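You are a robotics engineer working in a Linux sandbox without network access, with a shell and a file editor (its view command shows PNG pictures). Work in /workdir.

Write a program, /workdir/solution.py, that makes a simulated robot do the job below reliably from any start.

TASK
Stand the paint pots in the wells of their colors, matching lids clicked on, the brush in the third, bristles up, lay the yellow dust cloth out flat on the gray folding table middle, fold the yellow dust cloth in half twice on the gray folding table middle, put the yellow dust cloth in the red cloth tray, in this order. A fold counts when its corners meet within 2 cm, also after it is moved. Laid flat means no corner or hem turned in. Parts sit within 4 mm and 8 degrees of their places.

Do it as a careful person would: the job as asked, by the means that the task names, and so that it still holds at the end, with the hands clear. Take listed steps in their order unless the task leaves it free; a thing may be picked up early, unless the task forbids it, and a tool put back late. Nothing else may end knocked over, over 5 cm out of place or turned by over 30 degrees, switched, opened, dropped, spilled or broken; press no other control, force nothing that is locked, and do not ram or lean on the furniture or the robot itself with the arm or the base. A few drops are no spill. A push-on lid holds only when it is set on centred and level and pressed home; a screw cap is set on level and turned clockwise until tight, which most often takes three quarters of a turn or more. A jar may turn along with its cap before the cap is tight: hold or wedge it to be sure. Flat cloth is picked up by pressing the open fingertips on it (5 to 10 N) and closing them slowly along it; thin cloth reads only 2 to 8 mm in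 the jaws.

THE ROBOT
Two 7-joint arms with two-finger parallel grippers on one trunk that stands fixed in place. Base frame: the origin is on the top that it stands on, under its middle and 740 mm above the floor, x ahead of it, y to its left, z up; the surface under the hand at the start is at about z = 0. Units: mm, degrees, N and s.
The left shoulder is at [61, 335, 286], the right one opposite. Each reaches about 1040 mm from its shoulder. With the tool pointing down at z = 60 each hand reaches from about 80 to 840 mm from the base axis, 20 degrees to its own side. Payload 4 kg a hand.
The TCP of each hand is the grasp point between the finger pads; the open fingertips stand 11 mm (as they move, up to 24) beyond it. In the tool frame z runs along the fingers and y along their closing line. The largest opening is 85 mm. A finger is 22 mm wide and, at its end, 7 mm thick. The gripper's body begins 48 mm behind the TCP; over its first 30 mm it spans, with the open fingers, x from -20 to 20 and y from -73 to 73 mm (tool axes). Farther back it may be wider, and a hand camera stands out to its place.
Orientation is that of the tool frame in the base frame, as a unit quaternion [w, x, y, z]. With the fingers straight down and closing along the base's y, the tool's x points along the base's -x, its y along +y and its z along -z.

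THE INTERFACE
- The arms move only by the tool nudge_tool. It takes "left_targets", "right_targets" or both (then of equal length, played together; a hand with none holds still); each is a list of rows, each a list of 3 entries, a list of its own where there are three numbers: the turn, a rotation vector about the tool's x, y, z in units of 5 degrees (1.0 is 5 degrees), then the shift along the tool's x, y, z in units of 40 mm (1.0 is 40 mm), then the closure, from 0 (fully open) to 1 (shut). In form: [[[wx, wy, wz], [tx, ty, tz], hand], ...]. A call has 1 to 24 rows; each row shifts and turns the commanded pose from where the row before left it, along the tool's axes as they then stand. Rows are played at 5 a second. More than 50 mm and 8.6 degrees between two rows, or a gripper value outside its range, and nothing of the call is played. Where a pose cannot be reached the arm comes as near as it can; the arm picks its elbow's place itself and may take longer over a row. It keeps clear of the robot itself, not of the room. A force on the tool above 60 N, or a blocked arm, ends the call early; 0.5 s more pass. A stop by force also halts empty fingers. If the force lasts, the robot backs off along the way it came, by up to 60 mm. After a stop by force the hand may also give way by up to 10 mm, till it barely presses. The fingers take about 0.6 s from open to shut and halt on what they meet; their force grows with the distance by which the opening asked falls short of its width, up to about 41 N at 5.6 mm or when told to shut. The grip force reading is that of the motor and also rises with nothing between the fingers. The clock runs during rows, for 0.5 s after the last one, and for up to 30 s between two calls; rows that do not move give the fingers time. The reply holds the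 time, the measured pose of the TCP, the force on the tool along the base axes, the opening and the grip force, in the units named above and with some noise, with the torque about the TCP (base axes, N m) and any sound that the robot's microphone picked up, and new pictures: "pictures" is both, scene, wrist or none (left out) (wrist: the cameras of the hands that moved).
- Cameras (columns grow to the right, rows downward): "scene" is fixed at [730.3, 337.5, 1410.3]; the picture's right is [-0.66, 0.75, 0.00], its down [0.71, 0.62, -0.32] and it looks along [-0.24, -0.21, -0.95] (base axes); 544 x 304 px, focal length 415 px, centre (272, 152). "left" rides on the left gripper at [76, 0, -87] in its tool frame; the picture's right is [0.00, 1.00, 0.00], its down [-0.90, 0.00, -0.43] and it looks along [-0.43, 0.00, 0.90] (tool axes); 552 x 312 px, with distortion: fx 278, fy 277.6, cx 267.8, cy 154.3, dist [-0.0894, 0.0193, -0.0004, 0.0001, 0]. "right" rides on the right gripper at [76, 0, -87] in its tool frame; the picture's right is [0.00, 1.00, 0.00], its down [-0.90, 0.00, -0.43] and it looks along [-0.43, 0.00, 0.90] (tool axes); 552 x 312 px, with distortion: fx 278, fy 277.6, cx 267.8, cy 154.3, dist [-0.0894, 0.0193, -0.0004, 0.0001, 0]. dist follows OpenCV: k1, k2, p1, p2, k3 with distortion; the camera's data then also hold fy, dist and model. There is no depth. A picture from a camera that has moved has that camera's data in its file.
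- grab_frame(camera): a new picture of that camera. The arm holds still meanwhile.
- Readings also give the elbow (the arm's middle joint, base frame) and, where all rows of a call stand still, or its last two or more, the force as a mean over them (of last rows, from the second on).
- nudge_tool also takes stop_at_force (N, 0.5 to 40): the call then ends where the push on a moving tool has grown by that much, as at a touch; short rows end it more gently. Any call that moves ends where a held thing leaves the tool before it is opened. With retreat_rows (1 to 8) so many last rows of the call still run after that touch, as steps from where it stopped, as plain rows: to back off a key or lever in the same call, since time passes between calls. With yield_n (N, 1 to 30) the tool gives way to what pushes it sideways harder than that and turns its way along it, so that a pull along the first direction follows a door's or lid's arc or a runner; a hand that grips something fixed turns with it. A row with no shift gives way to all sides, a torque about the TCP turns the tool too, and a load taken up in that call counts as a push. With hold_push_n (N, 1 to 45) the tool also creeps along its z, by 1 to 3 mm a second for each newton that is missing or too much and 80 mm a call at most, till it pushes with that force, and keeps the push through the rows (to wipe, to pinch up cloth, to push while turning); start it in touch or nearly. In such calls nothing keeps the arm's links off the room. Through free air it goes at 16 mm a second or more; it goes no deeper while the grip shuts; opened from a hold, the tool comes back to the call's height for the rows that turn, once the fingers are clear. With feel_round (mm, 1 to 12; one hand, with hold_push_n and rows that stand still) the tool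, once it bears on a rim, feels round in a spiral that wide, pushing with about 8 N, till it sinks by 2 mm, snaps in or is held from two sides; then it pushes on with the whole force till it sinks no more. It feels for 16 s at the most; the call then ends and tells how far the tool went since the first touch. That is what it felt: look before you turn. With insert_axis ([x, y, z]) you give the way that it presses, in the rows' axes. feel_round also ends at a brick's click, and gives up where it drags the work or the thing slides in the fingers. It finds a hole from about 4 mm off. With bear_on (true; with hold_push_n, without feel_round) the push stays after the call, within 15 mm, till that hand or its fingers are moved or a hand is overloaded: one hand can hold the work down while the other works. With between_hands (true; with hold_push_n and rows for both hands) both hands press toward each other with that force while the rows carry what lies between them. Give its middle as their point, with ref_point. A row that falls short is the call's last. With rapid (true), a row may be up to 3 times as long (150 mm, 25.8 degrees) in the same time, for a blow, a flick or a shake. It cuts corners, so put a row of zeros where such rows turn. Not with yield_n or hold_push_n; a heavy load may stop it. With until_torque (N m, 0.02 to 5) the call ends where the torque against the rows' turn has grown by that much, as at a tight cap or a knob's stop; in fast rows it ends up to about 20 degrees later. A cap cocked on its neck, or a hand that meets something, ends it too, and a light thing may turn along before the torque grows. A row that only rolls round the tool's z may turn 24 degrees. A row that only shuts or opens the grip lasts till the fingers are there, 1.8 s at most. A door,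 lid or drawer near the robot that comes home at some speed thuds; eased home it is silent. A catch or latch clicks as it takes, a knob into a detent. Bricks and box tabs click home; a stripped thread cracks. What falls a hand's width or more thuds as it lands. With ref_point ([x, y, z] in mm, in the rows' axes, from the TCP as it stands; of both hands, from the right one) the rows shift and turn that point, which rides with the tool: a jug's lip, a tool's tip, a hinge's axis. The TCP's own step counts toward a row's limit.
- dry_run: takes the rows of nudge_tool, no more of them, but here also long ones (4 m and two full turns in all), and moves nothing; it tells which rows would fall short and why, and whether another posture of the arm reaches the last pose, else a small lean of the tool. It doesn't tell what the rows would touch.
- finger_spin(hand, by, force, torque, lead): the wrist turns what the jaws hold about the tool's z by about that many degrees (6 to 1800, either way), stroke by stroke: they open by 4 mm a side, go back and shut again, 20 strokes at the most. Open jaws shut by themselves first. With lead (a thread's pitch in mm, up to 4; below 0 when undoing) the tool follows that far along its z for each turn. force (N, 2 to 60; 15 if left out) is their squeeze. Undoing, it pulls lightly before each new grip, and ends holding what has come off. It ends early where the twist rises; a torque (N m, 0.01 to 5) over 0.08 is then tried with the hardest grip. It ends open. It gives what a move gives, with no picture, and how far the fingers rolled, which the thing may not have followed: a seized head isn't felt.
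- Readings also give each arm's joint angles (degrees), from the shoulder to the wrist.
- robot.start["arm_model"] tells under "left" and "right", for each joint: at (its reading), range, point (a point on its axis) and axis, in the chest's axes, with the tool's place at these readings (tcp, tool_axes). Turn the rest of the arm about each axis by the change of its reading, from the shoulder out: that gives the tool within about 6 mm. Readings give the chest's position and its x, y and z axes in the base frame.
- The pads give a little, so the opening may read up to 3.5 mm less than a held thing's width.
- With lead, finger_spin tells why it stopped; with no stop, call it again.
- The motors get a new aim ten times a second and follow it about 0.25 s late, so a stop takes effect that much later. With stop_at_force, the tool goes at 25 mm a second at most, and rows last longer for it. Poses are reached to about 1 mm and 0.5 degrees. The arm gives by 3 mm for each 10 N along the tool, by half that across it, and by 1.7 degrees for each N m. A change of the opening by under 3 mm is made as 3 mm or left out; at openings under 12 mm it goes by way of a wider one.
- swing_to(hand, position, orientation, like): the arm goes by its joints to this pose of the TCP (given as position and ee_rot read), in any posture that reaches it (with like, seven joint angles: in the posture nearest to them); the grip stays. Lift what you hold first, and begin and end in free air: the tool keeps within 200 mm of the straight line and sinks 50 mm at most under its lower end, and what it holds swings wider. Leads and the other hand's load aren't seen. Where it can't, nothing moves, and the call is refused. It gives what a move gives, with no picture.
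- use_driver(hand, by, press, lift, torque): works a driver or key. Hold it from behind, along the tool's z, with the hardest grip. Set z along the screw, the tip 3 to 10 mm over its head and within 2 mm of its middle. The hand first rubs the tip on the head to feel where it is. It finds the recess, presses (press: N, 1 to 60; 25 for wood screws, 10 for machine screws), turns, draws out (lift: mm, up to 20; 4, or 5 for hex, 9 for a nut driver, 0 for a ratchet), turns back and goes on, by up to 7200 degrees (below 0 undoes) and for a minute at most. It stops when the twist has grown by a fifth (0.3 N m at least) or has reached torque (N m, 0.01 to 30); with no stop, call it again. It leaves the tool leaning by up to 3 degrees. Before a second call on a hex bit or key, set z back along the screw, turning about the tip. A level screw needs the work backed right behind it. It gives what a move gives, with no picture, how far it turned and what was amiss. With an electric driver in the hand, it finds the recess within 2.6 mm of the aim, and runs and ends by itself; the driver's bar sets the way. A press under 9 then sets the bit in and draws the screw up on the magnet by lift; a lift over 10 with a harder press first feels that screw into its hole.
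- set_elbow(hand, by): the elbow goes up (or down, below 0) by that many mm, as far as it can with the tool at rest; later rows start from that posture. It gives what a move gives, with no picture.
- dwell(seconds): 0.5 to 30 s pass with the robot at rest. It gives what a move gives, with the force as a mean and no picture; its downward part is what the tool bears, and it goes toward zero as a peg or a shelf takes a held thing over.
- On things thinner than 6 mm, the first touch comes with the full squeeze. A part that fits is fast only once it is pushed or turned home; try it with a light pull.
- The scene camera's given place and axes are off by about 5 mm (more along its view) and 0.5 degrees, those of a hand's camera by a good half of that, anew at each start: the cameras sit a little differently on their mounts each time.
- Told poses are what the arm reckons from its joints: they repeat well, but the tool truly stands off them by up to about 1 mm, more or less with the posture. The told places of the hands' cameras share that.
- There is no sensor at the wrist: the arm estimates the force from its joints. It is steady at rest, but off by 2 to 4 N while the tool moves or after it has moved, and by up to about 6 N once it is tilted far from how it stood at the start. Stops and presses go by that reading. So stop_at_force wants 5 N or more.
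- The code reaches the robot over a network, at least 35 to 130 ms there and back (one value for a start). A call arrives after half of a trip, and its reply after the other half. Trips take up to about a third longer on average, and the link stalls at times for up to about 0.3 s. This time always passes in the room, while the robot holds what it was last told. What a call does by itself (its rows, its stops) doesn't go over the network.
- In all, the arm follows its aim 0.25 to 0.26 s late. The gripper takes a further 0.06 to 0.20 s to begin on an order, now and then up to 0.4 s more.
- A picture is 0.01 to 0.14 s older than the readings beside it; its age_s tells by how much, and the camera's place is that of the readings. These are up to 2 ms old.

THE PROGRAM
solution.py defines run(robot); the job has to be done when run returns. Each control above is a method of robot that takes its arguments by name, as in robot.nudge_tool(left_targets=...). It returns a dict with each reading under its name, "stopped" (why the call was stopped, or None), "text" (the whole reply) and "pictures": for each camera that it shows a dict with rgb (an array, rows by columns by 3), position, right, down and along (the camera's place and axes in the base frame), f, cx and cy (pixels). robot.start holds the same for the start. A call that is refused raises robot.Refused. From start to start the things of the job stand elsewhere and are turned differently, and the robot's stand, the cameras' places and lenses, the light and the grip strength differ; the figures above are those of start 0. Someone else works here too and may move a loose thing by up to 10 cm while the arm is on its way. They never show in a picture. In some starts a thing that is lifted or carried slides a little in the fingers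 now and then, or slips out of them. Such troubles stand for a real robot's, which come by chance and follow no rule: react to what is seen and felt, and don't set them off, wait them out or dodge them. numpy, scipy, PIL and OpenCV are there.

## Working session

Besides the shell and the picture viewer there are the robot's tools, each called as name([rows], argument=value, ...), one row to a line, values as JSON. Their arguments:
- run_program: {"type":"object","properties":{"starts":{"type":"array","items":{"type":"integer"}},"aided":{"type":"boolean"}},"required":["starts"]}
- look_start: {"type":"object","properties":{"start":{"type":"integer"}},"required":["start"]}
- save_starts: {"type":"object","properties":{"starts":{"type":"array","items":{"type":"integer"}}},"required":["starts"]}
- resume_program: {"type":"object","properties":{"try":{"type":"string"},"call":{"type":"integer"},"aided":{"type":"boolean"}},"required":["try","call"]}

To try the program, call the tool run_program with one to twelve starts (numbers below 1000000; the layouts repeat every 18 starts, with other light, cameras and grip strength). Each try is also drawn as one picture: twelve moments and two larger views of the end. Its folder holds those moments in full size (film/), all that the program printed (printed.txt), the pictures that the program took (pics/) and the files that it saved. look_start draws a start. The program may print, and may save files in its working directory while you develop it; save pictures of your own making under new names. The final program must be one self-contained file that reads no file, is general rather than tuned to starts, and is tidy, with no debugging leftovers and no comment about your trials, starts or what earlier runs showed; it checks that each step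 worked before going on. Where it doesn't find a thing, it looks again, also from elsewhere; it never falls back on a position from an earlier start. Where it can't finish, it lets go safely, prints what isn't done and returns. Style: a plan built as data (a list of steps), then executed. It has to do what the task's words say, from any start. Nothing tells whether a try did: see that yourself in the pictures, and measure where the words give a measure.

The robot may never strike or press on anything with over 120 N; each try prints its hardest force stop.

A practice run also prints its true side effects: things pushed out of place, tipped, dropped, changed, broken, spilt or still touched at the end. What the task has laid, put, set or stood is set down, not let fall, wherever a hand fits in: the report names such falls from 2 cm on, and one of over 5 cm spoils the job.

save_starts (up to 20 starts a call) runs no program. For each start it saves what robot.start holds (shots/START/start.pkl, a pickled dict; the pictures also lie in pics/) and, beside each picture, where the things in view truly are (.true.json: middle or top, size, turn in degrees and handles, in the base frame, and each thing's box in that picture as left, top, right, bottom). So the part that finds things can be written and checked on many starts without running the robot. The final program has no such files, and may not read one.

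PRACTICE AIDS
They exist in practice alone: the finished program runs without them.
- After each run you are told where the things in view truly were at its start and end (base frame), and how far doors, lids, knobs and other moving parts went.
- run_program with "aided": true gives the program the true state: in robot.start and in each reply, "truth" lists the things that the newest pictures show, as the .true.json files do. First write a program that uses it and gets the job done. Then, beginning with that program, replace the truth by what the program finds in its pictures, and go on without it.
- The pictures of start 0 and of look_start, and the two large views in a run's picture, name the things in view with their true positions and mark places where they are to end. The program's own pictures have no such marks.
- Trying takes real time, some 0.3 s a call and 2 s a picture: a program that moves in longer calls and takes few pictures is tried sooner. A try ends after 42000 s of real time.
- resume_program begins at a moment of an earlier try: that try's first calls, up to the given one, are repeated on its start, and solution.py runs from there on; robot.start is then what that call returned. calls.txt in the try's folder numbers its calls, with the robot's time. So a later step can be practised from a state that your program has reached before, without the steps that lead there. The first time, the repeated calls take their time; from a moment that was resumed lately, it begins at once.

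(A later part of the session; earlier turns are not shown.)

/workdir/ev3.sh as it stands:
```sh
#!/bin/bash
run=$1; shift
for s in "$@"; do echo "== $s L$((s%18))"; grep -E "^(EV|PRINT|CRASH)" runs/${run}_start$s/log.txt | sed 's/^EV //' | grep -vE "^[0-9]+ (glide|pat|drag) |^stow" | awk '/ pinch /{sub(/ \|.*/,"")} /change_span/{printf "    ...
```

run_program(starts=[140,141,142,143,144,145,146,147,148,149,150,151], aided=true)

```text
start 140: the program ran to its end; ended at 1201 s after 663 calls; force stops 0; side effects: touch cloth is still touched; picture: runs/031_start140/film.png
truly, at the start (base frame, mm): cream paint pot middle [520.0, 325.0, 25.0], turned 148.0 degrees; green paint pot middle [612.0, 319.0, 25.0], turned 138.0 degrees; stubby touch-up brush middle [430.0, 185.0, 46.0], turned -152.0 degrees; cream pot lid middle [524.0, 227.0, 7.0], turned -108.0 degrees; green pot lid middle [449.0, 115.0, 7.0], turned -173.0 degrees; yellow dust cloth middle [222.0, 102.0, 22.0], its own corners [[286.0, 146.0, 1.0], [184.0, 219.0, 14.0], [129.0, 52.0, 12.0], [291.0, -36.0, 1.0]], 29% lying open; red cloth tray inside top [529.0, -94.0, 4.0], turned 144.0 degrees; red cloth tray middle [529.0, -94.0, 15.0], turned 144.0 degrees; pot holder middle [600.0, 134.0, 11.0], turned -180.0 degrees
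truly, at the end (base frame, mm): green paint pot middle [596.0, 125.0, 30.0], turned 141.0 degrees; stubby touch-up brush middle [536.0, 126.0, 51.0], turned -145.0 degrees; cream pot lid middle [662.0, 125.0, 54.0], turned -65.0 degrees; green pot lid middle [596.0, 125.0, 54.0], turned -144.0 degrees; yellow dust cloth middle [366.0, 53.0, 254.0], its own corners [[413.0, 213.0, 325.0], [380.0, 172.0, 129.0], [358.0, -3.0, 127.0], [389.0, -57.0, 251.0]], 12% lying open; gray folding table middle top [200.0, 100.0, 0.0], turned -180.0 degrees; red cloth tray inside top [529.0, -94.0, 4.0], turned 144.0 degrees; red cloth tray middle [529.0, -94.0, 15.0], turned 144.0 degrees; pot holder middle [601.0, 134.0, 11.0], turned -180.0 degrees
fold the cloth in half again: the second fold is not true
press the crease: the first fold is not true
CAP

start 141: the program ran to its end; ended at 1201 s after 589 calls; force stops 0; side effects: touch cloth is still touched; picture: runs/031_start141/film.png
truly, at the start (base frame, mm): cream paint pot middle [265.0, 386.0, 25.0], turned -178.0 degrees; green paint pot middle [432.0, 110.0, 25.0], turned 92.0 degrees; stubby touch-up brush middle [453.0, 203.0, 46.0], turned -151.0 degrees; cream pot lid middle [550.0, 287.0, 7.0], turned 173.0 degrees; green pot lid middle [470.0, 501.0, 7.0], turned -127.0 degrees; yellow dust cloth middle [174.0, 125.0, 24.0], its own corners [[189.0, 202.0, 1.0], [76.0, 198.0, 15.0], [125.0, 39.0, 14.0], [312.0, 70.0, 1.0]], 29% lying open; gray folding table middle top [200.0, 150.0, 0.0], turned 180.0 degrees; red cloth tray inside top [489.0, -58.0, 4.0], turned -167.0 degrees; red cloth tray middle [489.0, -58.0, 15.0], turned -167.0 degrees; pot holder middle [600.0,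 184.0, 11.0], turned 180.0 degrees
truly, at the end (base frame, mm): green paint pot middle [596.0, 176.0, 30.0], turned 94.0 degrees; stubby touch-up brush middle [537.0, 177.0, 51.0], turned -148.0 degrees; cream pot lid middle [661.0, 176.0, 54.0], turned -151.0 degrees; green pot lid middle [596.0, 176.0, 54.0], turned -135.0 degrees; yellow dust cloth middle [287.0, 214.0, 4.0], its own corners [[367.0, 42.0, 1.0], [405.0, 302.0, 1.0], [175.0, 386.0, 1.0], [126.0, 138.0, 1.0]], 80% lying open; gray folding table middle top [200.0, 150.0, 0.0], turned 180.0 degrees; red cloth tray middle [492.0, -67.0, 15.0], turned -166.0 degrees; pot holder middle [601.0, 184.0, 11.0], turned 180.0 degrees
truly, parts that move: glue gun trigger slides from 0 (shut) to 12 (open) mm: -0 at the start, -0 to -0 on the way, -0 at the end
cream pot: the cream pot is not where it was
lay the cloth out flat: the cloth does not come to lie flat
CAP

start 142: the program ran to its end; ended at 1211 s after 624 calls; force stops 0; side effects: none; picture: runs/031_start142/film.png
truly, at the start (base frame, mm): cream paint pot middle [508.0, 444.0, 25.0], turned -137.0 degrees; green paint pot middle [653.0, 360.0, 25.0], turned -140.0 degrees; stubby touch-up brush middle [448.0, 133.0, 46.0], turned -179.0 degrees; cream pot lid middle [628.0, 248.0, 7.0], turned -55.0 degrees; green pot lid middle [432.0, 301.0, 7.0], turned -27.0 degrees; yellow dust cloth middle [199.0, 114.0, 21.0], its own corners [[241.0, 183.0, 1.0], [92.0, 144.0, 1.0], [144.0, 35.0, 2.0], [263.0, 131.0, 10.0]], 30% lying open; gray folding table middle top [200.0, 100.0, 0.0], turned 180.0 degrees; red cloth tray inside top [479.0, -101.0, 4.0], turned 164.0 degrees; red cloth tray middle [479.0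, -101.0, 15.0], turned 164.0 degrees; pot holder middle [600.0, 134.0, 11.0], turned 180.0 degrees
truly, at the end (base frame, mm): stubby touch-up brush middle [535.0, 125.0, 51.0], turned 178.0 degrees; cream pot lid middle [661.0, 125.0, 54.0], turned -61.0 degrees; green pot lid middle [595.0, 124.0, 54.0], turned -22.0 degrees; yellow dust cloth middle [239.0, 59.0, 3.0], its own corners [[70.0, -78.0, 1.0], [330.0, -104.0, 1.0], [392.0, 199.0, 6.0], [145.0, 239.0, 9.0]], 95% lying open; gray folding table middle top [200.0, 100.0, 0.0], turned 180.0 degrees; red cloth tray middle [479.0, -101.0, 15.0], turned 164.0 degrees; pot holder middle [600.0, 134.0, 11.0], turned -180.0 degrees
ALL DONE at 655.2
CAP

start 143: the program ran to its end; ended at 1200 s after 666 calls; force stops 0; side effects: none; picture: runs/031_start143/film.png
truly, at the start (base frame, mm): cream paint pot middle [489.0, 180.0, 25.0], turned -178.0 degrees; green paint pot middle [454.0, 442.0, 25.0], turned 85.0 degrees; stubby touch-up brush middle [502.0, 97.0, 46.0], turned 153.0 degrees; cream pot lid middle [602.0, 351.0, 7.0], turned 41.0 degrees; green pot lid middle [513.0, 289.0, 7.0], turned 9.0 degrees; yellow dust cloth middle [216.0, 63.0, 19.0], its own corners [[274.0, 103.0, 1.0], [154.0, 156.0, 1.0], [104.0, 18.0, 3.0], [307.0, -66.0, 1.0]], 34% lying open; gray folding table middle top [250.0, 100.0, 0.0], turned 180.0 degrees; red cloth tray inside top [537.0, -74.0, 4.0], turned 155.0 degrees; red cloth tray middle [537.0, -74.0, 15.0], turned 155.0 degrees; pot holder middle [650.0, 134.0, 11.0], turned 180.0 degrees
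truly, at the end (base frame, mm): cream pot lid middle [712.0, 127.0, 54.0], turned 38.0 degrees; yellow dust cloth middle [547.0, -70.0, 10.0], its own corners [[524.0, 24.0, 21.0], [532.0, 19.0, 6.0], [536.0, 22.0, 5.0], [523.0, 20.0, 26.0]], 26% lying open; gray folding table middle top [250.0, 100.0, 0.0], turned 180.0 degrees; red cloth tray inside top [537.0, -74.0, 4.0], turned 155.0 degrees; red cloth tray middle [537.0, -74.0, 15.0], turned 155.0 degrees; pot holder middle [651.0, 134.0, 11.0], turned -180.0 degrees; shop rag middle [523.0, -552.0, 143.0], its own corners [[420.0, -485.0, 143.0], [426.0, -623.0, 143.0], [623.0, -615.0, 143.0], [617.0, -478.0, 145.0]], 100% lying open; glue gun trigger middle [317.0, -644.0, 162.0], slid to -0.0 (shut 0.0, open 12.0); hot glue gun middle [334.0, -674.0, 162.0], turned 90.0 degrees
truly, parts that move: glue gun trigger slides from 0 (shut) to 12 (open) mm: -0 at the start, -0 to -0 on the way, -0 at the end
fold the cloth in half again: both layers of the cloth could not be taken
fold the cloth in half again: the second fold is not true
CAP

start 144: the program ran to its end; ended at 1207 s after 604 calls; force stops 0; side effects: none; picture: runs/031_start144/film.png
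truly, at the start (base frame, mm): cream paint pot middle [584.0, 293.0, 25.0], turned 178.0 degrees; green paint pot middle [469.0, 229.0, 25.0], turned 10.0 degrees; stubby touch-up brush middle [456.0, 111.0, 46.0], turned -176.0 degrees; cream pot lid middle [551.0, 454.0, 7.0], turned -146.0 degrees; green pot lid middle [432.0, 329.0, 7.0], turned -97.0 degrees; yellow dust cloth middle [228.0, 26.0, 18.0], its own corners [[260.0, 78.0, 1.0], [122.0, 89.0, 7.0], [182.0, -81.0, 1.0], [369.0, -51.0, 1.0]], 33% lying open; gray folding table middle top [200.0, 100.0, 0.0], turned 180.0 degrees; red cloth tray inside top [512.0, -107.0, 4.0], turned -164.0 degrees; red cloth tray middle [512.0, -107.0, 15.0], turned -164.0 degrees; pot holder middle [600.0, 134.0, 11.0], turned 180.0 degrees
truly, at the end (base frame, mm): stubby touch-up brush middle [536.0, 126.0, 51.0], turned -177.0 degrees; cream pot lid middle [662.0, 126.0, 54.0], turned -144.0 degrees; green pot lid middle [597.0, 124.0, 54.0], turned -100.0 degrees; yellow dust cloth middle [200.0, 29.0, 6.0], its own corners [[88.0, 145.0, 1.0], [218.0, 8.0, 1.0], [350.0, -114.0, 1.0], [349.0, 144.0, 1.0]], 70% lying open; gray folding table middle top [200.0, 100.0, 0.0], turned 180.0 degrees; red cloth tray inside top [512.0, -107.0, 4.0], turned -164.0 degrees; red cloth tray middle [512.0, -107.0, 15.0], turned -164.0 degrees; pot holder middle [601.0, 134.0, 11.0], turned 180.0 degrees
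truly, parts that move: glue gun trigger slides from 0 (shut) to 12 (open) mm: -0 at the start, -0 to -0 on the way, -0 at the end
fold the cloth in half again: the second fold is not true
fold the cloth in half again: the second fold is not true
CAP

start 145: the program ran to its end; ended at 1201 s after 630 calls; force stops 0; side effects: none; picture: runs/031_start145/film.png
truly, at the start (base frame, mm): cream paint pot middle [561.0, 241.0, 25.0], turned -164.0 degrees; green paint pot middle [575.0, 332.0, 25.0], turned 8.0 degrees; stubby touch-up brush middle [436.0, 114.0, 46.0], turned 163.0 degrees; cream pot lid middle [421.0, 229.0, 7.0], turned 91.0 degrees; green pot lid middle [471.0, 317.0, 7.0], turned 130.0 degrees; yellow dust cloth middle [276.0, 95.0, 21.0], its own corners [[304.0, 162.0, 1.0], [173.0, 184.0, 11.0], [199.0, -11.0, 3.0], [414.0, 54.0, 1.0]], 32% lying open; gray folding table middle top [200.0, 100.0, 0.0], turned -180.0 degrees; red cloth tray inside top [490.0, -77.0, 4.0], turned 152.0 degrees; red cloth tray middle [490.0, -77.0, 15.0], turned 152.0 degrees; pot holder middle [600.0, 134.0, 11.0], turned -180.0 degrees
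truly, at the end (base frame, mm): cream paint pot middle [661.0, 126.0, 30.0], turned -170.0 degrees; cream pot lid middle [661.0, 126.0, 54.0], turned 91.0 degrees; green pot lid middle [597.0, 126.0, 54.0], turned 131.0 degrees; yellow dust cloth middle [248.0, 146.0, 4.0], its own corners [[280.0, -60.0, 1.0], [346.0, 73.0, 7.0], [188.0, 321.0, 1.0], [65.0, 180.0, 23.0]], 77% lying open; gray folding table middle top [200.0, 100.0, 0.0], turned -180.0 degrees; red cloth tray inside top [490.0, -77.0, 4.0], turned 152.0 degrees; red cloth tray middle [490.0, -77.0, 15.0], turned 152.0 degrees; pot holder middle [600.0, 134.0, 11.0], turned 180.0 degrees; shop rag middle [474.0, -552.0, 143.0], its own corners [[371.0, -485.0, 143.0], [377.0, -623.0, 143.0], [573.0, -615.0, 143.0], [567.0, -478.0, 145.0]], 100% lying open; glue gun trigger middle [267.0, -644.0, 162.0], slid to -0.0 (shut 0.0, open 12.0); hot glue gun middle [284.0, -674.0, 162.0], turned 90.0 degrees
truly, parts that move: glue gun trigger slides from 0 (shut) to 12 (open) mm: -0 at the start, -0 to -0 on the way, -0 at the end
fold the cloth in half again: both layers of the cloth could not be taken
press the crease: the first fold is not true
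CAP

start 146: the program ran to its end; ended at 1202 s after 595 calls; force stops 0; side effects: none; picture: runs/031_start146/film.png
truly, at the start (base frame, mm): cream paint pot middle [397.0, 222.0, 25.0], turned -90.0 degrees; green paint pot middle [470.0, 255.0, 25.0], turned -31.0 degrees; stubby touch-up brush middle [395.0, 141.0, 46.0], turned -159.0 degrees; cream pot lid middle [440.0, 340.0, 7.0], turned 50.0 degrees; green pot lid middle [337.0, 314.0, 7.0], turned 76.0 degrees; yellow dust cloth middle [203.0, 98.0, 17.0], its own corners [[250.0, 155.0, 1.0], [116.0, 188.0, 1.0], [115.0, 32.0, 1.0], [340.0, 14.0, 15.0]], 36% lying open; gray folding table middle top [150.0, 100.0, 0.0], turned 180.0 degrees; red cloth tray inside top [497.0, -89.0, 4.0], turned -153.0 degrees; red cloth tray middle [497.0, -89.0, 15.0], turned -153.0 degrees; pot holder middle [550.0, 134.0, 11.0], turned 180.0 degrees
truly, at the end (base frame, mm): cream paint pot middle [612.0, 126.0, 30.0], turned -117.0 degrees; green paint pot middle [545.0, 126.0, 30.0], turned -33.0 degrees; stubby touch-up brush middle [492.0, 133.0, 52.0], turned -155.0 degrees; cream pot lid middle [612.0, 126.0, 54.0], turned 46.0 degrees; green pot lid middle [545.0, 126.0, 54.0], turned 77.0 degrees; yellow dust cloth middle [226.0, 40.0, 2.0], its own corners [[51.0, -83.0, 8.0], [313.0, -157.0, 4.0], [403.0, 161.0, 1.0], [142.0, 239.0, 1.0]], 100% lying open; gray folding table middle top [150.0, 100.0, 0.0], turned 180.0 degrees; red cloth tray inside top [497.0, -89.0, 4.0], turned -153.0 degrees; red cloth tray middle [497.0, -89.0, 15.0], turned -153.0 degrees; pot holder middle [551.0, 134.0, 11.0], turned 180.0 degrees; orange t-shirt middle [-297.0, -262.0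, 44.0], its own corners (two of the hem, then the upper outer ends) [[-305.0, -168.0, 3.0], [-279.0, -272.0, 2.0], [-426.0, -181.0, 12.0], [-238.0, -193.0, 1.0]], the middle of its top edge [-329.0, -372.0, 5.0], 12% lying open; shop rag middle [423.0, -552.0, 143.0], its own corners [[320.0, -485.0, 143.0], [326.0, -623.0, 143.0], [523.0, -615.0, 143.0], [517.0, -478.0, 145.0]], 100% lying open
truly, parts that move: glue gun trigger slides from 0 (shut) to 12 (open) mm: -0 at the start, -0 to -0 on the way, -0 at the end
fold the cloth in half: the first fold is not true
press the crease: the first fold is not true
CAP

start 147: the program ran to its end; ended at 1201 s after 688 calls; force stops 0; side effects: none; picture: runs/031_start147/film.png
truly, at the start (base frame, mm): cream paint pot middle [507.0, 161.0, 25.0], turned -177.0 degrees; green paint pot middle [485.0, 370.0, 25.0], turned 168.0 degrees; stubby touch-up brush middle [471.0, 43.0, 46.0], turned 165.0 degrees; cream pot lid middle [535.0, 293.0, 7.0], turned 157.0 degrees; green pot lid middle [651.0, 368.0, 7.0], turned 125.0 degrees; yellow dust cloth middle [299.0, -15.0, 22.0], its own corners [[340.0, 36.0, 1.0], [207.0, 53.0, 1.0], [223.0, -98.0, 2.0], [419.0, -72.0, 36.0]], 32% lying open; gray folding table middle top [250.0, 50.0, 0.0], turned -180.0 degrees; red cloth tray inside top [528.0, -96.0, 4.0], turned 177.0 degrees; red cloth tray middle [528.0, -96.0, 15.0], turned 177.0 degrees; pot holder middle [650.0, 84.0, 11.0], turned -180.0 degrees
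truly, at the end (base frame, mm): stubby touch-up brush middle [587.0, 76.0, 51.0], turned 170.0 degrees; cream pot lid middle [711.0, 76.0, 54.0], turned 162.0 degrees; green pot lid middle [645.0, 76.0, 54.0], turned -93.0 degrees; yellow dust cloth middle [272.0, 104.0, 2.0], its own corners [[67.0, 170.0, 6.0], [176.0, -70.0, 11.0], [474.0, 32.0, 1.0], [356.0, 263.0, 1.0]], 99% lying open; gray folding table middle top [250.0, 50.0, 0.0], turned -180.0 degrees; red cloth tray inside top [541.0, -94.0, 4.0], turned 176.0 degrees; shop rag middle [524.0, -602.0, 143.0], its own corners [[421.0, -535.0, 143.0], [427.0, -673.0, 143.0], [623.0, -665.0, 143.0], [617.0, -528.0, 145.0]], 100% lying open; red cloth tray middle [541.0, -94.0, 15.0], turned 176.0 degrees; hot glue gun middle [334.0, -724.0, 162.0], turned 90.0 degrees
truly, parts that move: glue gun trigger slides from 0 (shut) to 12 (open) mm: -0 at the start, -0 to -0 on the way, -0 at the end; glue gun switch turns from -25 (shut) to 25 (open) degrees: -25 at the start, -25 to -25 on the way, -25 at the end
green lid: the green lid slipped from the fingers
green lid: the green lid is not where it was
ALL DONE at 777.1
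CAP

start 148: the program ran to its end; ended at 1201 s after 637 calls; force stops 0; side effects: none; picture: runs/031_start148/film.png
truly, at the start (base frame, mm): cream paint pot middle [623.0, 383.0, 25.0], turned 22.0 degrees; green paint pot middle [291.0, 362.0, 25.0], turned -105.0 degrees; stubby touch-up brush middle [427.0, 136.0, 46.0], turned 159.0 degrees; cream pot lid middle [462.0, 297.0, 7.0], turned -90.0 degrees; green pot lid middle [458.0, 447.0, 7.0], turned 153.0 degrees; yellow dust cloth middle [247.0, 175.0, 22.0], its own corners [[306.0, 220.0, 1.0], [190.0, 243.0, 1.0], [138.0, 98.0, 2.0], [353.0, 108.0, 1.0]], 31% lying open; gray folding table middle top [200.0, 150.0, 0.0], turned 180.0 degrees; red cloth tray inside top [605.0, 20.0, 4.0], turned 180.0 degrees; red cloth tray middle [605.0, 20.0, 15.0], turned 180.0 degrees; pot holder middle [600.0, 184.0, 11.0], turned 180.0 degrees
truly, at the end (base frame, mm): stubby touch-up brush middle [534.0, 175.0, 51.0], turned 157.0 degrees; cream pot lid middle [661.0, 175.0, 54.0], turned -84.0 degrees; green pot lid middle [596.0, 175.0, 54.0], turned 160.0 degrees; yellow dust cloth middle [282.0, 88.0, 1.0], its own corners [[449.0, -46.0, 1.0], [451.0, 226.0, 1.0], [113.0, 224.0, 1.0], [127.0, -43.0, 18.0]], 100% lying open; gray folding table middle top [200.0, 150.0, 0.0], turned 180.0 degrees; red cloth tray inside top [605.0, 20.0, 4.0], turned 180.0 degrees; pot holder middle [600.0, 184.0, 11.0], turned 180.0 degrees; shop rag middle [473.0, -502.0, 143.0], its own corners [[370.0, -435.0, 143.0], [376.0, -573.0, 143.0], [573.0, -565.0, 143.0], [567.0, -428.0, 145.0]], 100% lying open; red cloth tray middle [605.0, 20.0, 15.0], turned 180.0 degrees; glue gun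 trigger middle [267.0, -594.0, 162.0], slid to -0.0 (shut 0.0, open 12.0); hot glue gun middle [284.0, -624.0, 162.0], turned 90.0 degrees; glue gun cord middle [414.0, -704.0, 161.0]
truly, parts that move: glue gun trigger slides from 0 (shut) to 12 (open) mm: -0 at the start, -0 to -0 on the way, -0 at the end
green pot: the green pot slipped from the fingers
fold the cloth in half again: both layers of the cloth could not be taken
fold the cloth in half again: both layers of the cloth could not be taken
CAP

start 149: the program ran to its end; ended at 1201 s after 629 calls; force stops 0; side effects: touch cloth is still touched; picture: runs/031_start149/film.png
truly, at the start (base frame, mm): cream paint pot middle [645.0, 364.0, 25.0], turned 3.0 degrees; green paint pot middle [636.0, 174.0, 25.0], turned -71.0 degrees; stubby touch-up brush middle [504.0, 130.0, 46.0], turned -176.0 degrees; cream pot lid middle [628.0, 258.0, 7.0], turned -178.0 degrees; green pot lid middle [415.0, 322.0, 7.0], turned 129.0 degrees; yellow dust cloth middle [239.0, -48.0, 25.0], its own corners [[271.0, 24.0, 1.0], [135.0, -8.0, 1.0], [191.0, -119.0, 2.0], [361.0, -88.0, 1.0]], 26% lying open; gray folding table middle top [250.0, 50.0, 0.0], turned -180.0 degrees; red cloth tray inside top [621.0, -118.0, 4.0], turned -156.0 degrees; red cloth tray middle [621.0, -118.0, 15.0], turned -156.0 degrees; pot holder middle [650.0, 84.0, 11.0], turned -180.0 degrees
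truly, at the end (base frame, mm): stubby touch-up brush middle [586.0, 75.0, 51.0], turned 180.0 degrees; cream pot lid middle [712.0, 75.0, 54.0], turned -171.0 degrees; green pot lid middle [647.0, 75.0, 54.0], turned 132.0 degrees; yellow dust cloth middle [317.0, 103.0, 277.0], its own corners [[209.0, 92.0, 116.0], [187.0, 65.0, 328.0], [453.0, 63.0, 329.0], [342.0, 113.0, 300.0]], 14% lying open; gray folding table middle top [250.0, 50.0, 0.0], turned -180.0 degrees; red cloth tray inside top [621.0, -118.0, 4.0], turned -156.0 degrees; pot holder middle [651.0, 84.0, 11.0], turned 180.0 degrees
fold the cloth in half: the first fold is not true
press the crease: the first fold is not true
lay the cloth out flat: the cloth is held too short to be laid out
CAP

start 150: the program ran to its end; ended at 1222 s after 627 calls; force stops 0; side effects: none; picture: runs/031_start150/film.png
truly, at the start (base frame, mm): cream paint pot middle [600.0, 293.0, 25.0], turned -132.0 degrees; green paint pot middle [470.0, 296.0, 25.0], turned -156.0 degrees; stubby touch-up brush middle [472.0, 199.0, 46.0], turned 178.0 degrees; cream pot lid middle [378.0, 454.0, 7.0], turned -75.0 degrees; green pot lid middle [579.0, 429.0, 7.0], turned 68.0 degrees; yellow dust cloth middle [236.0, 91.0, 21.0], its own corners [[252.0, 144.0, 1.0], [121.0, 141.0, 23.0], [195.0, -2.0, 9.0], [375.0, 55.0, 3.0]], 28% lying open; red cloth tray inside top [567.0, -36.0, 4.0], turned 168.0 degrees; red cloth tray middle [567.0, -36.0, 15.0], turned 168.0 degrees; pot holder middle [600.0, 184.0, 11.0], turned 180.0 degrees
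truly, at the end (base frame, mm): stubby touch-up brush middle [536.0, 175.0, 51.0], turned -179.0 degrees; cream pot lid middle [660.0, 177.0, 54.0], turned -81.0 degrees; green pot lid middle [597.0, 175.0, 54.0], turned 74.0 degrees; yellow dust cloth middle [238.0, 94.0, 3.0], its own corners [[390.0, 237.0, 1.0], [146.0, 204.0, 8.0], [84.0, -51.0, 1.0], [357.0, -80.0, 1.0]], 89% lying open; gray folding table middle top [200.0, 150.0, 0.0], turned 180.0 degrees; red cloth tray inside top [575.0, -37.0, 4.0], turned 165.0 degrees; red cloth tray middle [575.0, -37.0, 15.0], turned 165.0 degrees; pot holder middle [601.0, 184.0, 11.0], turned -180.0 degrees
lay the cloth out flat: the way is barred: stopped in row 7 (right hand): the arm was blocked; the commanded pose is now the measured one
CAP

start 151: the program ran to its end; ended at 1200 s after 603 calls; force stops 0; side effects: touch cloth is still touched; picture: runs/031_start151/film.png
truly, at the start (base frame, mm): cream paint pot middle [652.0, 415.0, 25.0], turned 2.0 degrees; green paint pot middle [452.0, 270.0, 25.0], turned -179.0 degrees; stubby touch-up brush middle [436.0, 136.0, 46.0], turned 163.0 degrees; cream pot lid middle [413.0, 355.0, 7.0], turned 25.0 degrees; green pot lid middle [469.0, 432.0, 7.0], turned -2.0 degrees; yellow dust cloth middle [262.0, 143.0, 20.0], its own corners [[302.0, 202.0, 1.0], [159.0, 209.0, 1.0], [229.0, 52.0, 12.0], [378.0, 88.0, 1.0]], 29% lying open; gray folding table middle top [200.0, 150.0, 0.0], turned 180.0 degrees; red cloth tray inside top [565.0, -28.0, 4.0], turned -157.0 degrees; red cloth tray middle [565.0, -28.0, 15.0], turned -157.0 degrees; pot holder middle [600.0, 184.0, 11.0], turned 180.0 degrees
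truly, at the end (base frame, mm): stubby touch-up brush middle [536.0, 177.0, 51.0], turned 161.0 degrees; cream pot lid middle [662.0, 176.0, 54.0], turned 22.0 degrees; green pot lid middle [596.0, 175.0, 54.0], turned 1.0 degrees; yellow dust cloth middle [284.0, 90.0, 7.0], its own corners [[486.0, 94.0, 1.0], [293.0, 289.0, 1.0], [85.0, 86.0, 6.0], [278.0, -103.0, 11.0]], 88% lying open; gray folding table middle top [200.0, 150.0, 0.0], turned 180.0 degrees; red cloth tray inside top [565.0, -28.0, 4.0], turned -157.0 degrees; red cloth tray middle [565.0, -28.0, 15.0], turned -157.0 degrees; pot holder middle [601.0, 184.0, 11.0], turned 180.0 degrees
lay the cloth out flat: the cloth does not come to lie flat
CAP
```

```bash
cd /workdir && ./ev3.sh 031 140 141 142 143 144 145
```

```text
== 140 L14
171 see [174,189,252,98] w31.6 c42.4| n35 t 71
197 pinch [0.8 6.5] rl o40 3@34 0@52 s191 $17 at [290  10] c60
202 put_back
211 see [228,154,227,117] w31.0 c16.7| n38 t 49
231 pinch [2.8 2.5] lr o40 2@31 3@33 s243 $15 at [230  70] c-60
   247 4277 see [326,276,328,267] w1.7 c3.9| n43 t 10
277 smooth_corners
303 pinch F1 [2.5 2.5] rl o46  s242 $9 at [240  70] c-15
303 wings [[[145,147],[140,143]],[[143,143],[141,143]]]| n45 t 42
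   242 0322 see [275,165,274,169] w4.1 c4.2| n47 t 10 03:3 12:5
361 see [276,166,275,164] w1.7 c3.4| n48 t 7 03:3 12:5
389 pinch F2 [4.  3.5] rl o85  s113 $4 at [220  40] c45
389 wings [[[102,104],[93,94]],[[96,97],[98,99]]]| n50 t 58 03:2 12:14
   113 0417 see [176,140,167,148] w2.6 c8.9| n53 t 25 SPREAD 19 T[0, 1] OB,IT,OT-IB [[7,-3],[-4,-4],[14,-10]]
PRINT fold the cloth in half again: the second fold is not true
425 see [177,139,166,146] w1.8 c10.3| n55 t 25 SPREAD 19 T[0, 1] OB,IT,OT-IB [[7,-3],[-4,-4],[14,-10]]
438 pinch [2.] r o36 1@87 s0 $0 at [240 100] c90
465 see [330,131,293,150] w26.2 c48.1| n58 t 47 23:83
485 pinch [6.8 2.5] rl o40 3@32 0@73 s183 $6 at [250 100] c-45
   207 24519 see [289,273,281,231] w21.8 c44.3| n62 t 29
551 pinch [2.5 2.8] rl o40 2@32 3@26 s243 $10 at [230 100] c-60
   260 17589 see [331,272,324,269] w2.4 c5.0| n67 t 15
589 smooth_corners
612 pinch F1 [2.5 2.5] rl o46  s241 $6 at [240  70] c-15
612 wings [[[146,148],[144,146]],[[149,151],[142,146]]]| n69 t 42
   241 0631 see [276,170,276,168] w1.5 c4.3| n71 t 15 03:35 12:10
672 see [276,170,276,165] w1.7 c4.6| n72 t 15 03:34 12:10
PRINT press the crease: the first fold is not true
680 see [274,169,276,164] w1.4 c3.9| n74 t 15 03:34 12:10
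700 pinch [5.5 1.5] lr o36 3@10 1@31 s235 $22 at [250  10] c60
705 put_back
714 see [276,167,276,156] w3.3 c5.7| n77 t 19 03:40 12:9
732 pinch [4.5 2.5] lr o38 3@8 1@34 s235 $21 at [270 130] c-90
738 put_back
750 see [276,165,271,160] w3.0 c7.3| n80 t 18 03:35 12:23
766 pinch [2.5] r o40 3@118 s0 $1 at [240 100] c90
796 see [306,128,283,133] w37.1 c26.2| n83 t 42 01:50
815 pinch [2.8 2.5] lr o40 1@39 2@107 s191 $15 at [290 100] c-105
   215 24851 see [288,169,282,197] w28.2 c18.5| n87 t 33 23:75
880 pinch [2.5 2. ] lr o40 0@35 1@56 s243 $30 at [270 100] c30
   168 -75922 see [340,275,328,165] w15.8 c11.8| n92 t 21
948 pinch [2.5 2.5] lr o40 2@31 3@20 s225 $9 at [250 100] c-60
   231 6984 see [317,255,320,277] w13.4 c14.9| n96 t 21
1013 pinch [2.8 2.8] rl o40 3@36 0@38 s302 $20 at [250 100] c-45
   322 20left the tool set_down<lay<spread
1053 see [333,225,325,216] w3.8 c13.4| n101 t 31
1078 pinch [2.5 4. ] rl o40 3@35 0@41 s304 $13 at [290 100] c-30
   321 171114 see [338,214,322,184] w7.4 c12.9| n106 t 34
1133 pinch [2.8 2. ] lr o40 2@32 3@39 s191 $11 at [250  70] c-90
   191 01167 see [322,245,287,242] w22.3 c23.6| n110 t 32
1193 pinch [2.  2.8] rl o40 3@101 0@35 s191 $7 at [230  70] c-45
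CAP
== 141 L15
PRINT cream pot: the cream pot is not where it was
178 see [228,149,236,109] w51.8 c28.0| n36 t 73
195 pinch [2.  2.9] rl o40 2@33 3@33 s243 $16 at [210 120] c-45
left the tool hang<glide<g
   263 20247 see [256,167,412,167] w21.8 c46.5| n41 t 38 02:16
277 pinch [2.9 2.9] rl o40 0@94 3@33 s243 $14 at [270 180] c-45
   267 24315 see [176,292,307,275] w15.3 c15.5| n46 t 30
341 pinch [2.9 2.9] rl o40 2@88 3@32 s243 $15 at [210 120] c-45
   267 24378 see [108,323,341,230] w50.4 c28.4| n50 t 28 12:79
421 pinch [2.9 3.5] lr o40 0@32 1@39 s243 $49 at [250 150] c-105
   263 20462 see [311,277,253,272] w6.3 c7.8| n55 t 35
503 pinch [2.9 4. ] rl o40 2@34 3@33 s225 $21 at [310 210] c-15
   232 7542 see [327,273,322,272] w4.3 c15.1| n59 t 12
578 pinch [3.5 3.3] lr o40 0@34 1@15 s225 $32 at [270 120] c-150
   248 23617 see [341,265,307,279] w4.4 c13.8| n63 t 28
644 pinch [3.3 2.9] rl o40 2@34 3@34 s240 $21 at [310 240] c-15
   253 13680 see [307,272,336,270] w6.4 c15.3| n67 t 14
696 pinch [3.3 2.9] rl o40 2@33 3@34 s243 $23 at [290 210] c-15
   257 14731 see [297,275,337,267] w8.7 c8.4| n71 t 16
764 pinch [2.9 2.9] rl o40 2@34 3@34 s243 $32 at [290 210] c-15
   259 16799 see [316,274,335,254] w14.8 c8.5| n75 t 21
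824 pinch [2.4 2.9] rl o40 2@33 3@35 s243 $22 at [210 120] c-45
   263 20862 see [331,277,331,272] w2.2 c16.0| n80 t 7
862 smooth_corners
909 pinch [2.4 2.4] rl o40 1@13 2@29 s286 $20 at [250 150] c-30
   289 3942 see [336,276,319,271] w2.6 c13.1| n84 t 8
977 pinch [2.9 2.9] lr o40 2@32 3@35 s243 $39 at [310 270] c165
   266 231016 see [329,275,325,274] w2.1 c13.7| n88 t 10
1045 pinch [2.9 2.9] rl o40 0@32 1@15 s243 $33 at [290 210] c-15
   259 161077 see [287,278,294,274] w2.2 c6.8| n92 t 18
1116 pinch [3.5 2. ] rl o40 0@34 1@33 s242 $40 at [290 210] c-15
   266 24PRINT lay the cloth out flat: the cloth does not come to lie flat
1160 see [281,270,333,276] w2.6 c18.3| n98 t 16
1180 pinch [2.4 2.9] rl o40 0@35 1@32 s243 $19 at [290 210] c-15
   261 18CAP
== 142 L16
165 see [245,182,178,147] w78.0 c65.1| n33 t 63 03:57
185 pinch [2.4 2. ] rl o40 2@34 3@22 s243 $10 at [230 130] c-45
   263 20left the tool set_down<lay<spread
241 see [339,280,308,263] w7.6 c18.6| n38 t 19
283 pinch [2.4 2.4] rl o40 2@34 3@59 s191 $12 at [230 130] c-45
   204 13left the tool set_down<lay<spread
319 see [330,278,329,269] w4.5 c7.3| n42 t 11
354 smooth_corners
357 see [330,278,330,269] w3.4 c5.8| n43 t 9
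376 pinch [2.4 2.4] rl o40 2@34 3@28 s243 $14 at [270 160] c-30
   263 20413 see [334,278,331,270] w3.3 c4.7| n48 t 10
413 smooth_corners
440 pinch F1 [3.2 2.4] rl o46  s244 $6 at [240  70] c-15
440 wings [[[146,147],[140,143]],[[143,147],[145,147]]]| n50 t 40
   244 0460 see [277,171,275,168] w2.2 c4.4| n52 t 13 03:5 12:4
499 see [277,167,275,165] w2.3 c3.5| n53 t 7 03:5 12:4
526 pinch F2 [4.4 5.2] rl o85  s114 $3 at [220  40] c45
526 wings [[[103,104],[nan,nan]],[[97,98],[97,98]]]| n55 t 57 03:6 12:4
   114 0556 see [168,143,168,146] w1.8 c3.3| n58 t 17 SPREAD 14 T[0, 1] OB,IT,OT-IB [[13,-6],[3,-4],[9,-4]]
left the tool drag<g<slide_to_edge
584 see [170,142,167,146] w1.6 c3.5| n60 t 17 SPREAD 14 T[0, 1]
left the tool drag<g<slide_to_edge
599 see [169,142,167,146] w1.4 c4.1| n61 t 16 SPREAD 17 T[0, 1]
left the tool drag<g<slide_to_edge
614 see [169,142,166,146] w1.8 c4.0| n62 t 16 SPREAD 17 T[0, 1]
655 see [169,141,166,140] w1.7 c4.7| n68 t 18 SPREAD 13 T[0, 1]
655 ALL DONE| n68 t 18 SPREAD 13 T[0, 1]
662 see [169,142,166,140] w2.0 c6.6| n70 t 18 SPREAD 13 T[0, 1]
680 pinch [2.4] r o36 1@83 s0 $1 at [240 100] c-90
710 see [335,137,264,218] w44.9 c55.6| n73 t 35 01:40
747 pinch [3.2 3.6] lr o40 2@44 3@32 s225 $25 at [230 -20] c75
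   233 8798 see [366,145,267,141] w20.3 c21.2| n78 t 35 01:45
822 pinch [2.4 2. ] rl o40 1@34 2@63 s191 $20 at [230 130] c-45
   204 13865 see [316,284,293,169] w14.4 c39.2| n84 t 29
898 pinch [2.4 2.4] lr o40 3@33 0@32 s304 $22 at [290 220] c135
   316 12955 see [337,272,327,268] w3.3 c13.9| n90 t 9
955 smooth_corners
983 pinch [2.4 2.4] rl o40 0@35 1@14 s225 $13 at [230 130] c-45
   231 61019 see [335,274,291,274] w6.5 c6.3| n95 t 28
1039 pinch [2.4 2.8] rl o40 0@34 1@15 s243 $14 at [270 160] c-30
   264 211083 see [317,264,307,274] w15.4 c26.0| n100 t 19
1111 pinch [2.4 2.4] lr o40 2@32 3@34 s225 $18 at [250  40] c75
   228 31145 see [324,269,311,272] w11.0 c16.4| n104 t 16
left the tool rise_to<pinch<g
1173 pinch [0.  2.4] rl o40 1@8 2@21 s304 $17 at [250 100] c-45
1179 put_back
1189 see [319,272,319,265] w8.3 c11.9| n107 t 15
1189 smooth_corners
CAP
== 143 L17
158 see [196,155,250,197] w72.4 c75.6| n33 t 69
180 pinch [2.5 2.5] lr o40 2@32 3@34 s243 $13 at [270 130] c-45
   259 16246 see [287,275,289,268] w3.3 c8.4| n38 t 33
265 pinch [2.1 2.5] lr o40 0@35 1@33 s243 $14 at [270  10] c60
   252 9299 see [336,279,313,269] w6.3 c3.9| n42 t 14
318 pinch [2.9 2.5] rl o40 0@37 1@34 s243 $11 at [290  70] c60
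   256 13358 see [337,278,316,270] w2.6 c3.5| n47 t 14
385 pinch [2.5 2.5] rl o40 2@33 3@33 s243 $10 at [270 100] c-30
   263 20421 see [330,278,328,271] w2.6 c4.3| n52 t 8
421 smooth_corners
447 pinch F1 [2.9 2.9] rl o46  s244 $5 at [270  70] c-15
447 wings [[[135,135],[140,140]],[[141,141],[141,142]]]| n54 t 43
   244 0465 see [275,167,275,165] w2.2 c2.7| n56 t 8 03:7 12:7
502 see [275,167,276,164] w1.2 c2.0| n57 t 8 03:8 12:6
529 pinch F2 [3.6 4. ] rl o85  s113 $3 at [270  70] c60
529 wings [[[104,105],[97,99]],[[103,112],[98,99]]]| n59 t 58 03:20 12:4
535 put_back
PRINT fold the cloth in half again: both layers of the cloth could not be taken
550 see [280,164,252,166] w13.9 c9.4| n61 t 26 03:22 12:3
567 pinch [1.5 2.1] lr o36 3@29 1@33 s235 $20 at [250  10] c90
573 put_back
582 see [279,162,277,161] w3.7 c5.8| n64 t 18 03:21 12:18
597 pinch [2.1 2.5] lr o38 3@35 1@33 s235 $20 at [250  10] c90
   259 24636 see [330,275,329,273] w2.2 c2.9| n69 t 8
636 smooth_corners
666 pinch F1 [2.5 2.5] rl o46  s244 $21 at [330  70] c150
666 wings [[[136,140],[136,137]],[[143,145],[142,143]]]| n71 t 40
   244 0686 see [274,166,276,164] w3.2 c4.0| n73 t 18 03:8 12:9
724 see [277,167,275,167] w3.0 c3.9| n74 t 14 03:8 12:8
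748 pinch F2 [5.1 3.6] lr o85  s115 $5 at [270 100] c-75
748 wings [[[97,100],[98,101]],[[93,101],[94,95]]]| n76 t 56 03:3 12:29
   115 0791 see [166,139,181,133] w14.5 c4.7| n79 t 35 SPREAD 69 T[2, 3] OB,IT,OT-IB [[61,-33],[5,-13],[2,-12]]
PRINT fold the cloth in half again: the second fold is not true
803 see [166,140,182,133] w14.7 c11.2| n81 t 35 SPREAD 69 T[2, 3] OB,IT,OT-IB [[61,-33],[5,-13],[2,-12]]
814 pinch [2.1] l o36 2@57 s0 $0 at [280 100] c60
836 see [310,171,334,131] w13.9 c17.8| n84 t 35 23:75
857 pinch [2.5 3.2] rl o40 1@34 2@47 s304 $9 at [310 100] c-30
   327 23897 see [334,280,376,97] w68.2 c25.8| n89 t 21
913 pinch [2.5 2.5] lr o40 0@34 1@33 s243 $11 at [330 100] c-120
   244 1976 see [334,274,329,273] w2.2 c5.3| n95 t 10
976 smooth_corners
997 pinch F1 [2.9 2.9] lr o46  s243 $9 at [270 100] c-90
997 wings [[[145,148],[145,150]],[[136,139],[141,144]]]| n97 t 41
   243 01026 see [278,168,274,168] w2.0 c3.5| n100 t 13 03:11 12:13
1087 see [278,166,275,168] w1.7 c3.3| n101 t 13 03:11 12:13
1106 pinch F2 [5.5 6.5] lr o85  s121 $3 at [250 100] c15
1106 wings [[[98,100],[99,100]],[[97,97],[96,97]]]| n103 t 59 03:8 12:11
   121 01129 see [167,140,169,137] w3.2 c2.7| n106 t 25 SPREAD 23 T[2, 3] OB,IT,OT-IB [[9,-1],[-10,0],[-10,6]]
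1156 see [168,142,167,136] w2.9 c3.6| n109 t 24 SPREAD 28 T[2, 3]
1172 see [163,143,169,137] w2.6 c3.3| n110 t 24 SPREAD 36 T[2, 3]
CAP
== 144 L0
174 see [204,184,213,105] w32.4 c29.9| n33 t 61
192 pinch [2.3 2.3] rl o40 2@24 3@34 s243 $9 at [230 100] c-45
   200 -43235 see [309,248,337,280] w9.4 c12.8| n37 t 24
265 pinch [2.6 3.3] rl o40 2@30 3@35 s191 $8 at [230 100] c-45
   190 -1left the tool set_down<lay<spread
307 see [321,240,336,283] w12.5 c18.5| n42 t 23
339 pinch [2.6 2.6] rl o40 1@33 2@32 s304 $18 at [250 100] c-45
   328 24379 see [331,277,348,155] w20.7 c19.7| n47 t 31
406 pinch [2.3 2.6] lr o40 0@33 1@34 s243 $19 at [270 100] c-105
   260 17443 see [306,275,274,270] w17.4 c20.5| n52 t 32
470 pinch [2.6 3.3] lr o40 2@28 3@34 s243 $20 at [250  10] c60
   262 19511 see [335,275,328,277] w3.5 c3.9| n57 t 10
511 smooth_corners
551 pinch [2.3 2.3] rl o40 2@31 3@33 s243 $33 at [290 160] c15
   267 24586 see [333,274,334,276] w2.7 c3.9| n61 t 7
586 smooth_corners
612 pinch F1 [2.6 2.6] lr o46  s245 $15 at [260 100] c15
612 wings [[[124,139],[142,146]],[[143,145],[137,139]]]| n63 t 41
   245 0634 see [279,170,276,171] w2.0 c3.5| n65 t 12 03:6 12:6
676 see [280,167,275,167] w2.3 c3.3| n66 t 7 03:5 12:6
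702 pinch F2 [4.  4.3] rl o85  s115 $4 at [220  40] c45
702 wings [[[92,94],[nan,nan]],[[97,97],[92,92]]]| n68 t 57 03:2 12:18
   115 0728 see [178,136,164,143] w3.8 c10.5| n71 t 30 SPREAD 23 T[0, 1] OB,IT,OT-IB [[8,-5],[5,-13],[17,-14]]
PRINT fold the cloth in half again: the second fold is not true
738 see [179,135,162,142] w2.1 c9.0| n73 t 30 SPREAD 23 T[0, 1] OB,IT,OT-IB [[8,-5],[5,-13],[17,-14]]
752 pinch [2.3] r o36 1@88 s0 $0 at [240 100] c90
782 see [321,125,334,148] w36.8 c50.4| n76 t 48
800 pinch [2.3 5. ] rl o40 3@35 0@43 s243 $8 at [230 100] c-45
   263 20848 see [339,276,304,252] w15.5 c26.3| n81 t 20
884 pinch [2.6 3.3] rl o40 2@32 3@34 s225 $15 at [230 100] c-45
   229 4928 see [321,265,335,277] w4.5 c5.5| n87 t 10
928 smooth_corners
954 pinch F1 [2.6 2.6] rl o46  s241 $7 at [240  70] c-15
954 wings [[[137,139],[142,145]],[[147,151],[144,146]]]| n89 t 40
   241 0975 see [279,166,274,167] w3.2 c3.8| n91 t 7 03:5 12:3
1016 see [278,165,275,167] w2.5 c3.3| n92 t 7 03:5 12:3
1046 pinch F2 [4.3 3.3] rl o85  s114 $3 at [220  40] c45
1046 wings [[[105,105],[98,100]],[[107,116],[100,101]]]| n94 t 58 03:19 12:3
   114 01072 see [164,133,173,143] w4.6 c11.4| n97 t 31 SPREAD 23 T[0, 1] OB,IT,OT-IB [[22,-8],[13,-6],[10,-7]]
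PRINT fold the cloth in half again: the second fold is not true
1082 see [164,129,170,143] w4.7 c12.3| n99 t 31 SPREAD 23 T[0, 1] OB,IT,OT-IB [[22,-8],[13,-6],[10,-7]]
1097 pinch [2.3] r o36 0@86 s0 $1 at [240 100] c90
1127 see [265,196,324,129] w39.2 c56.4| n102 t 45 23:96
1158 pinch [2.  2.3] lr o40 0@30 2@34 s191 $14 at [230  70] c-90
   175 -161197 see [195,262,319,278] w13.6 c33.8| n106 t 24
CAP
== 145 L1
172 see [223,189,168,173] w61.9 c66.4| n35 t 73
189 pinch [2.3 2.3] rl o40 2@36 3@31 s243 $14 at [230 130] c-45
   255 12237 see [334,278,332,270] w1.9 c3.4| n40 t 7
237 smooth_corners
260 pinch F1 [2.8 2.8] rl o46  s244 $6 at [238  70] c-15
260 wings [[[143,143],[139,140]],[[142,142],[146,147]]]| n42 t 41
   244 0281 see [279,170,275,169] w1.6 c4.6| n44 t 14 03:2 12:8
319 see [279,167,276,167] w1.9 c4.0| n45 t 7 03:2 12:8
346 pinch F2 [3.2 4.4] rl o85  s115 $3 at [218  40] c45
346 wings [[[99,99],[98,98]],[[97,97],[101,102]]]| n47 t 57 03:2 12:10
352 put_back
PRINT fold the cloth in half again: both layers of the cloth could not be taken
369 see [261,163,267,166] w3.6 c2.7| n49 t 25 03:2 12:9
389 pinch [2.8 2.3] lr o36 3@38 1@35 s235 $26 at [230 130] c-45
   257 22454 see [250,204,279,166] w49.6 c63.0| n53 t 40 03:23
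482 pinch [9.9 2.3] rl o40 3@13 1@33 s243 $16 at [210 100] c-45
   263 20520 see [302,279,336,271] w4.3 c9.2| n58 t 18
550 pinch [2.3 2.1] rl o40 0@36 1@33 s243 $17 at [250 160] c-45
   263 20590 see [309,272,293,273] w5.9 c9.8| n62 t 32
609 pinch [2.1 2.3] lr o40 2@32 3@29 s243 $24 at [230  40] c75
   252 9638 see [279,273,306,278] w9.9 c14.5| n66 t 33
677 pinch [2.3 2.3] lr o40 0@35 1@34 s225 $31 at [270 130] c-135
   232 7712 see [337,252,313,282] w9.6 c11.3| n70 t 20
759 pinch [1.6 2.3] rl o40 1@37 2@37 s304 $19 at [270 130] c-30
   311 7795 see [337,260,330,274] w2.6 c3.7| n76 t 13
795 smooth_corners
817 pinch F1 [2.3 2.8] lr o46  s237 $18 at [238  70] c-90
817 wings [[[140,146],[142,153]],[[144,147],[142,145]]]| n78 t 37
   237 0841 see [280,165,270,169] w3.7 c3.9| n80 t 10 03:12 12:6
884 see [271,169,281,166] w2.3 c3.8| n82 t 9 03:12 12:6
PRINT press the crease: the first fold is not true
894 see [270,167,279,166] w2.5 c4.4| n84 t 9 03:12 12:6
916 pinch [2.1] r o36 3@131 s0 $1 at [260 130] c75
946 see [329,146,290,150] w19.0 c26.6| n87 t 44 23:99
964 pinch [1.6 2.3] rl o40 1@34 2@12 s243 $15 at [210 100] c-45
   267 241000 see [301,209,283,240] w16.3 c18.0| n92 t 32
1024 pinch [2.1 2.1] rl o40 1@61 2@3 s191 $12 at [230 130] c-45
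   215 241067 see [292,225,282,190] w26.7 c20.9| n97 t 29
1082 pinch [1.6 3.2] rl o40 1@19 2@11 s243 $13 at [270 160] c-45
   264 211120 see [344,195,300,223] w8.4 c12.7| n101 t 37
1162 pinch [2.3 3.9] rl o40 0@34 1@28 s191 $17 at [230 130] c-45
   175 -16CAP
```

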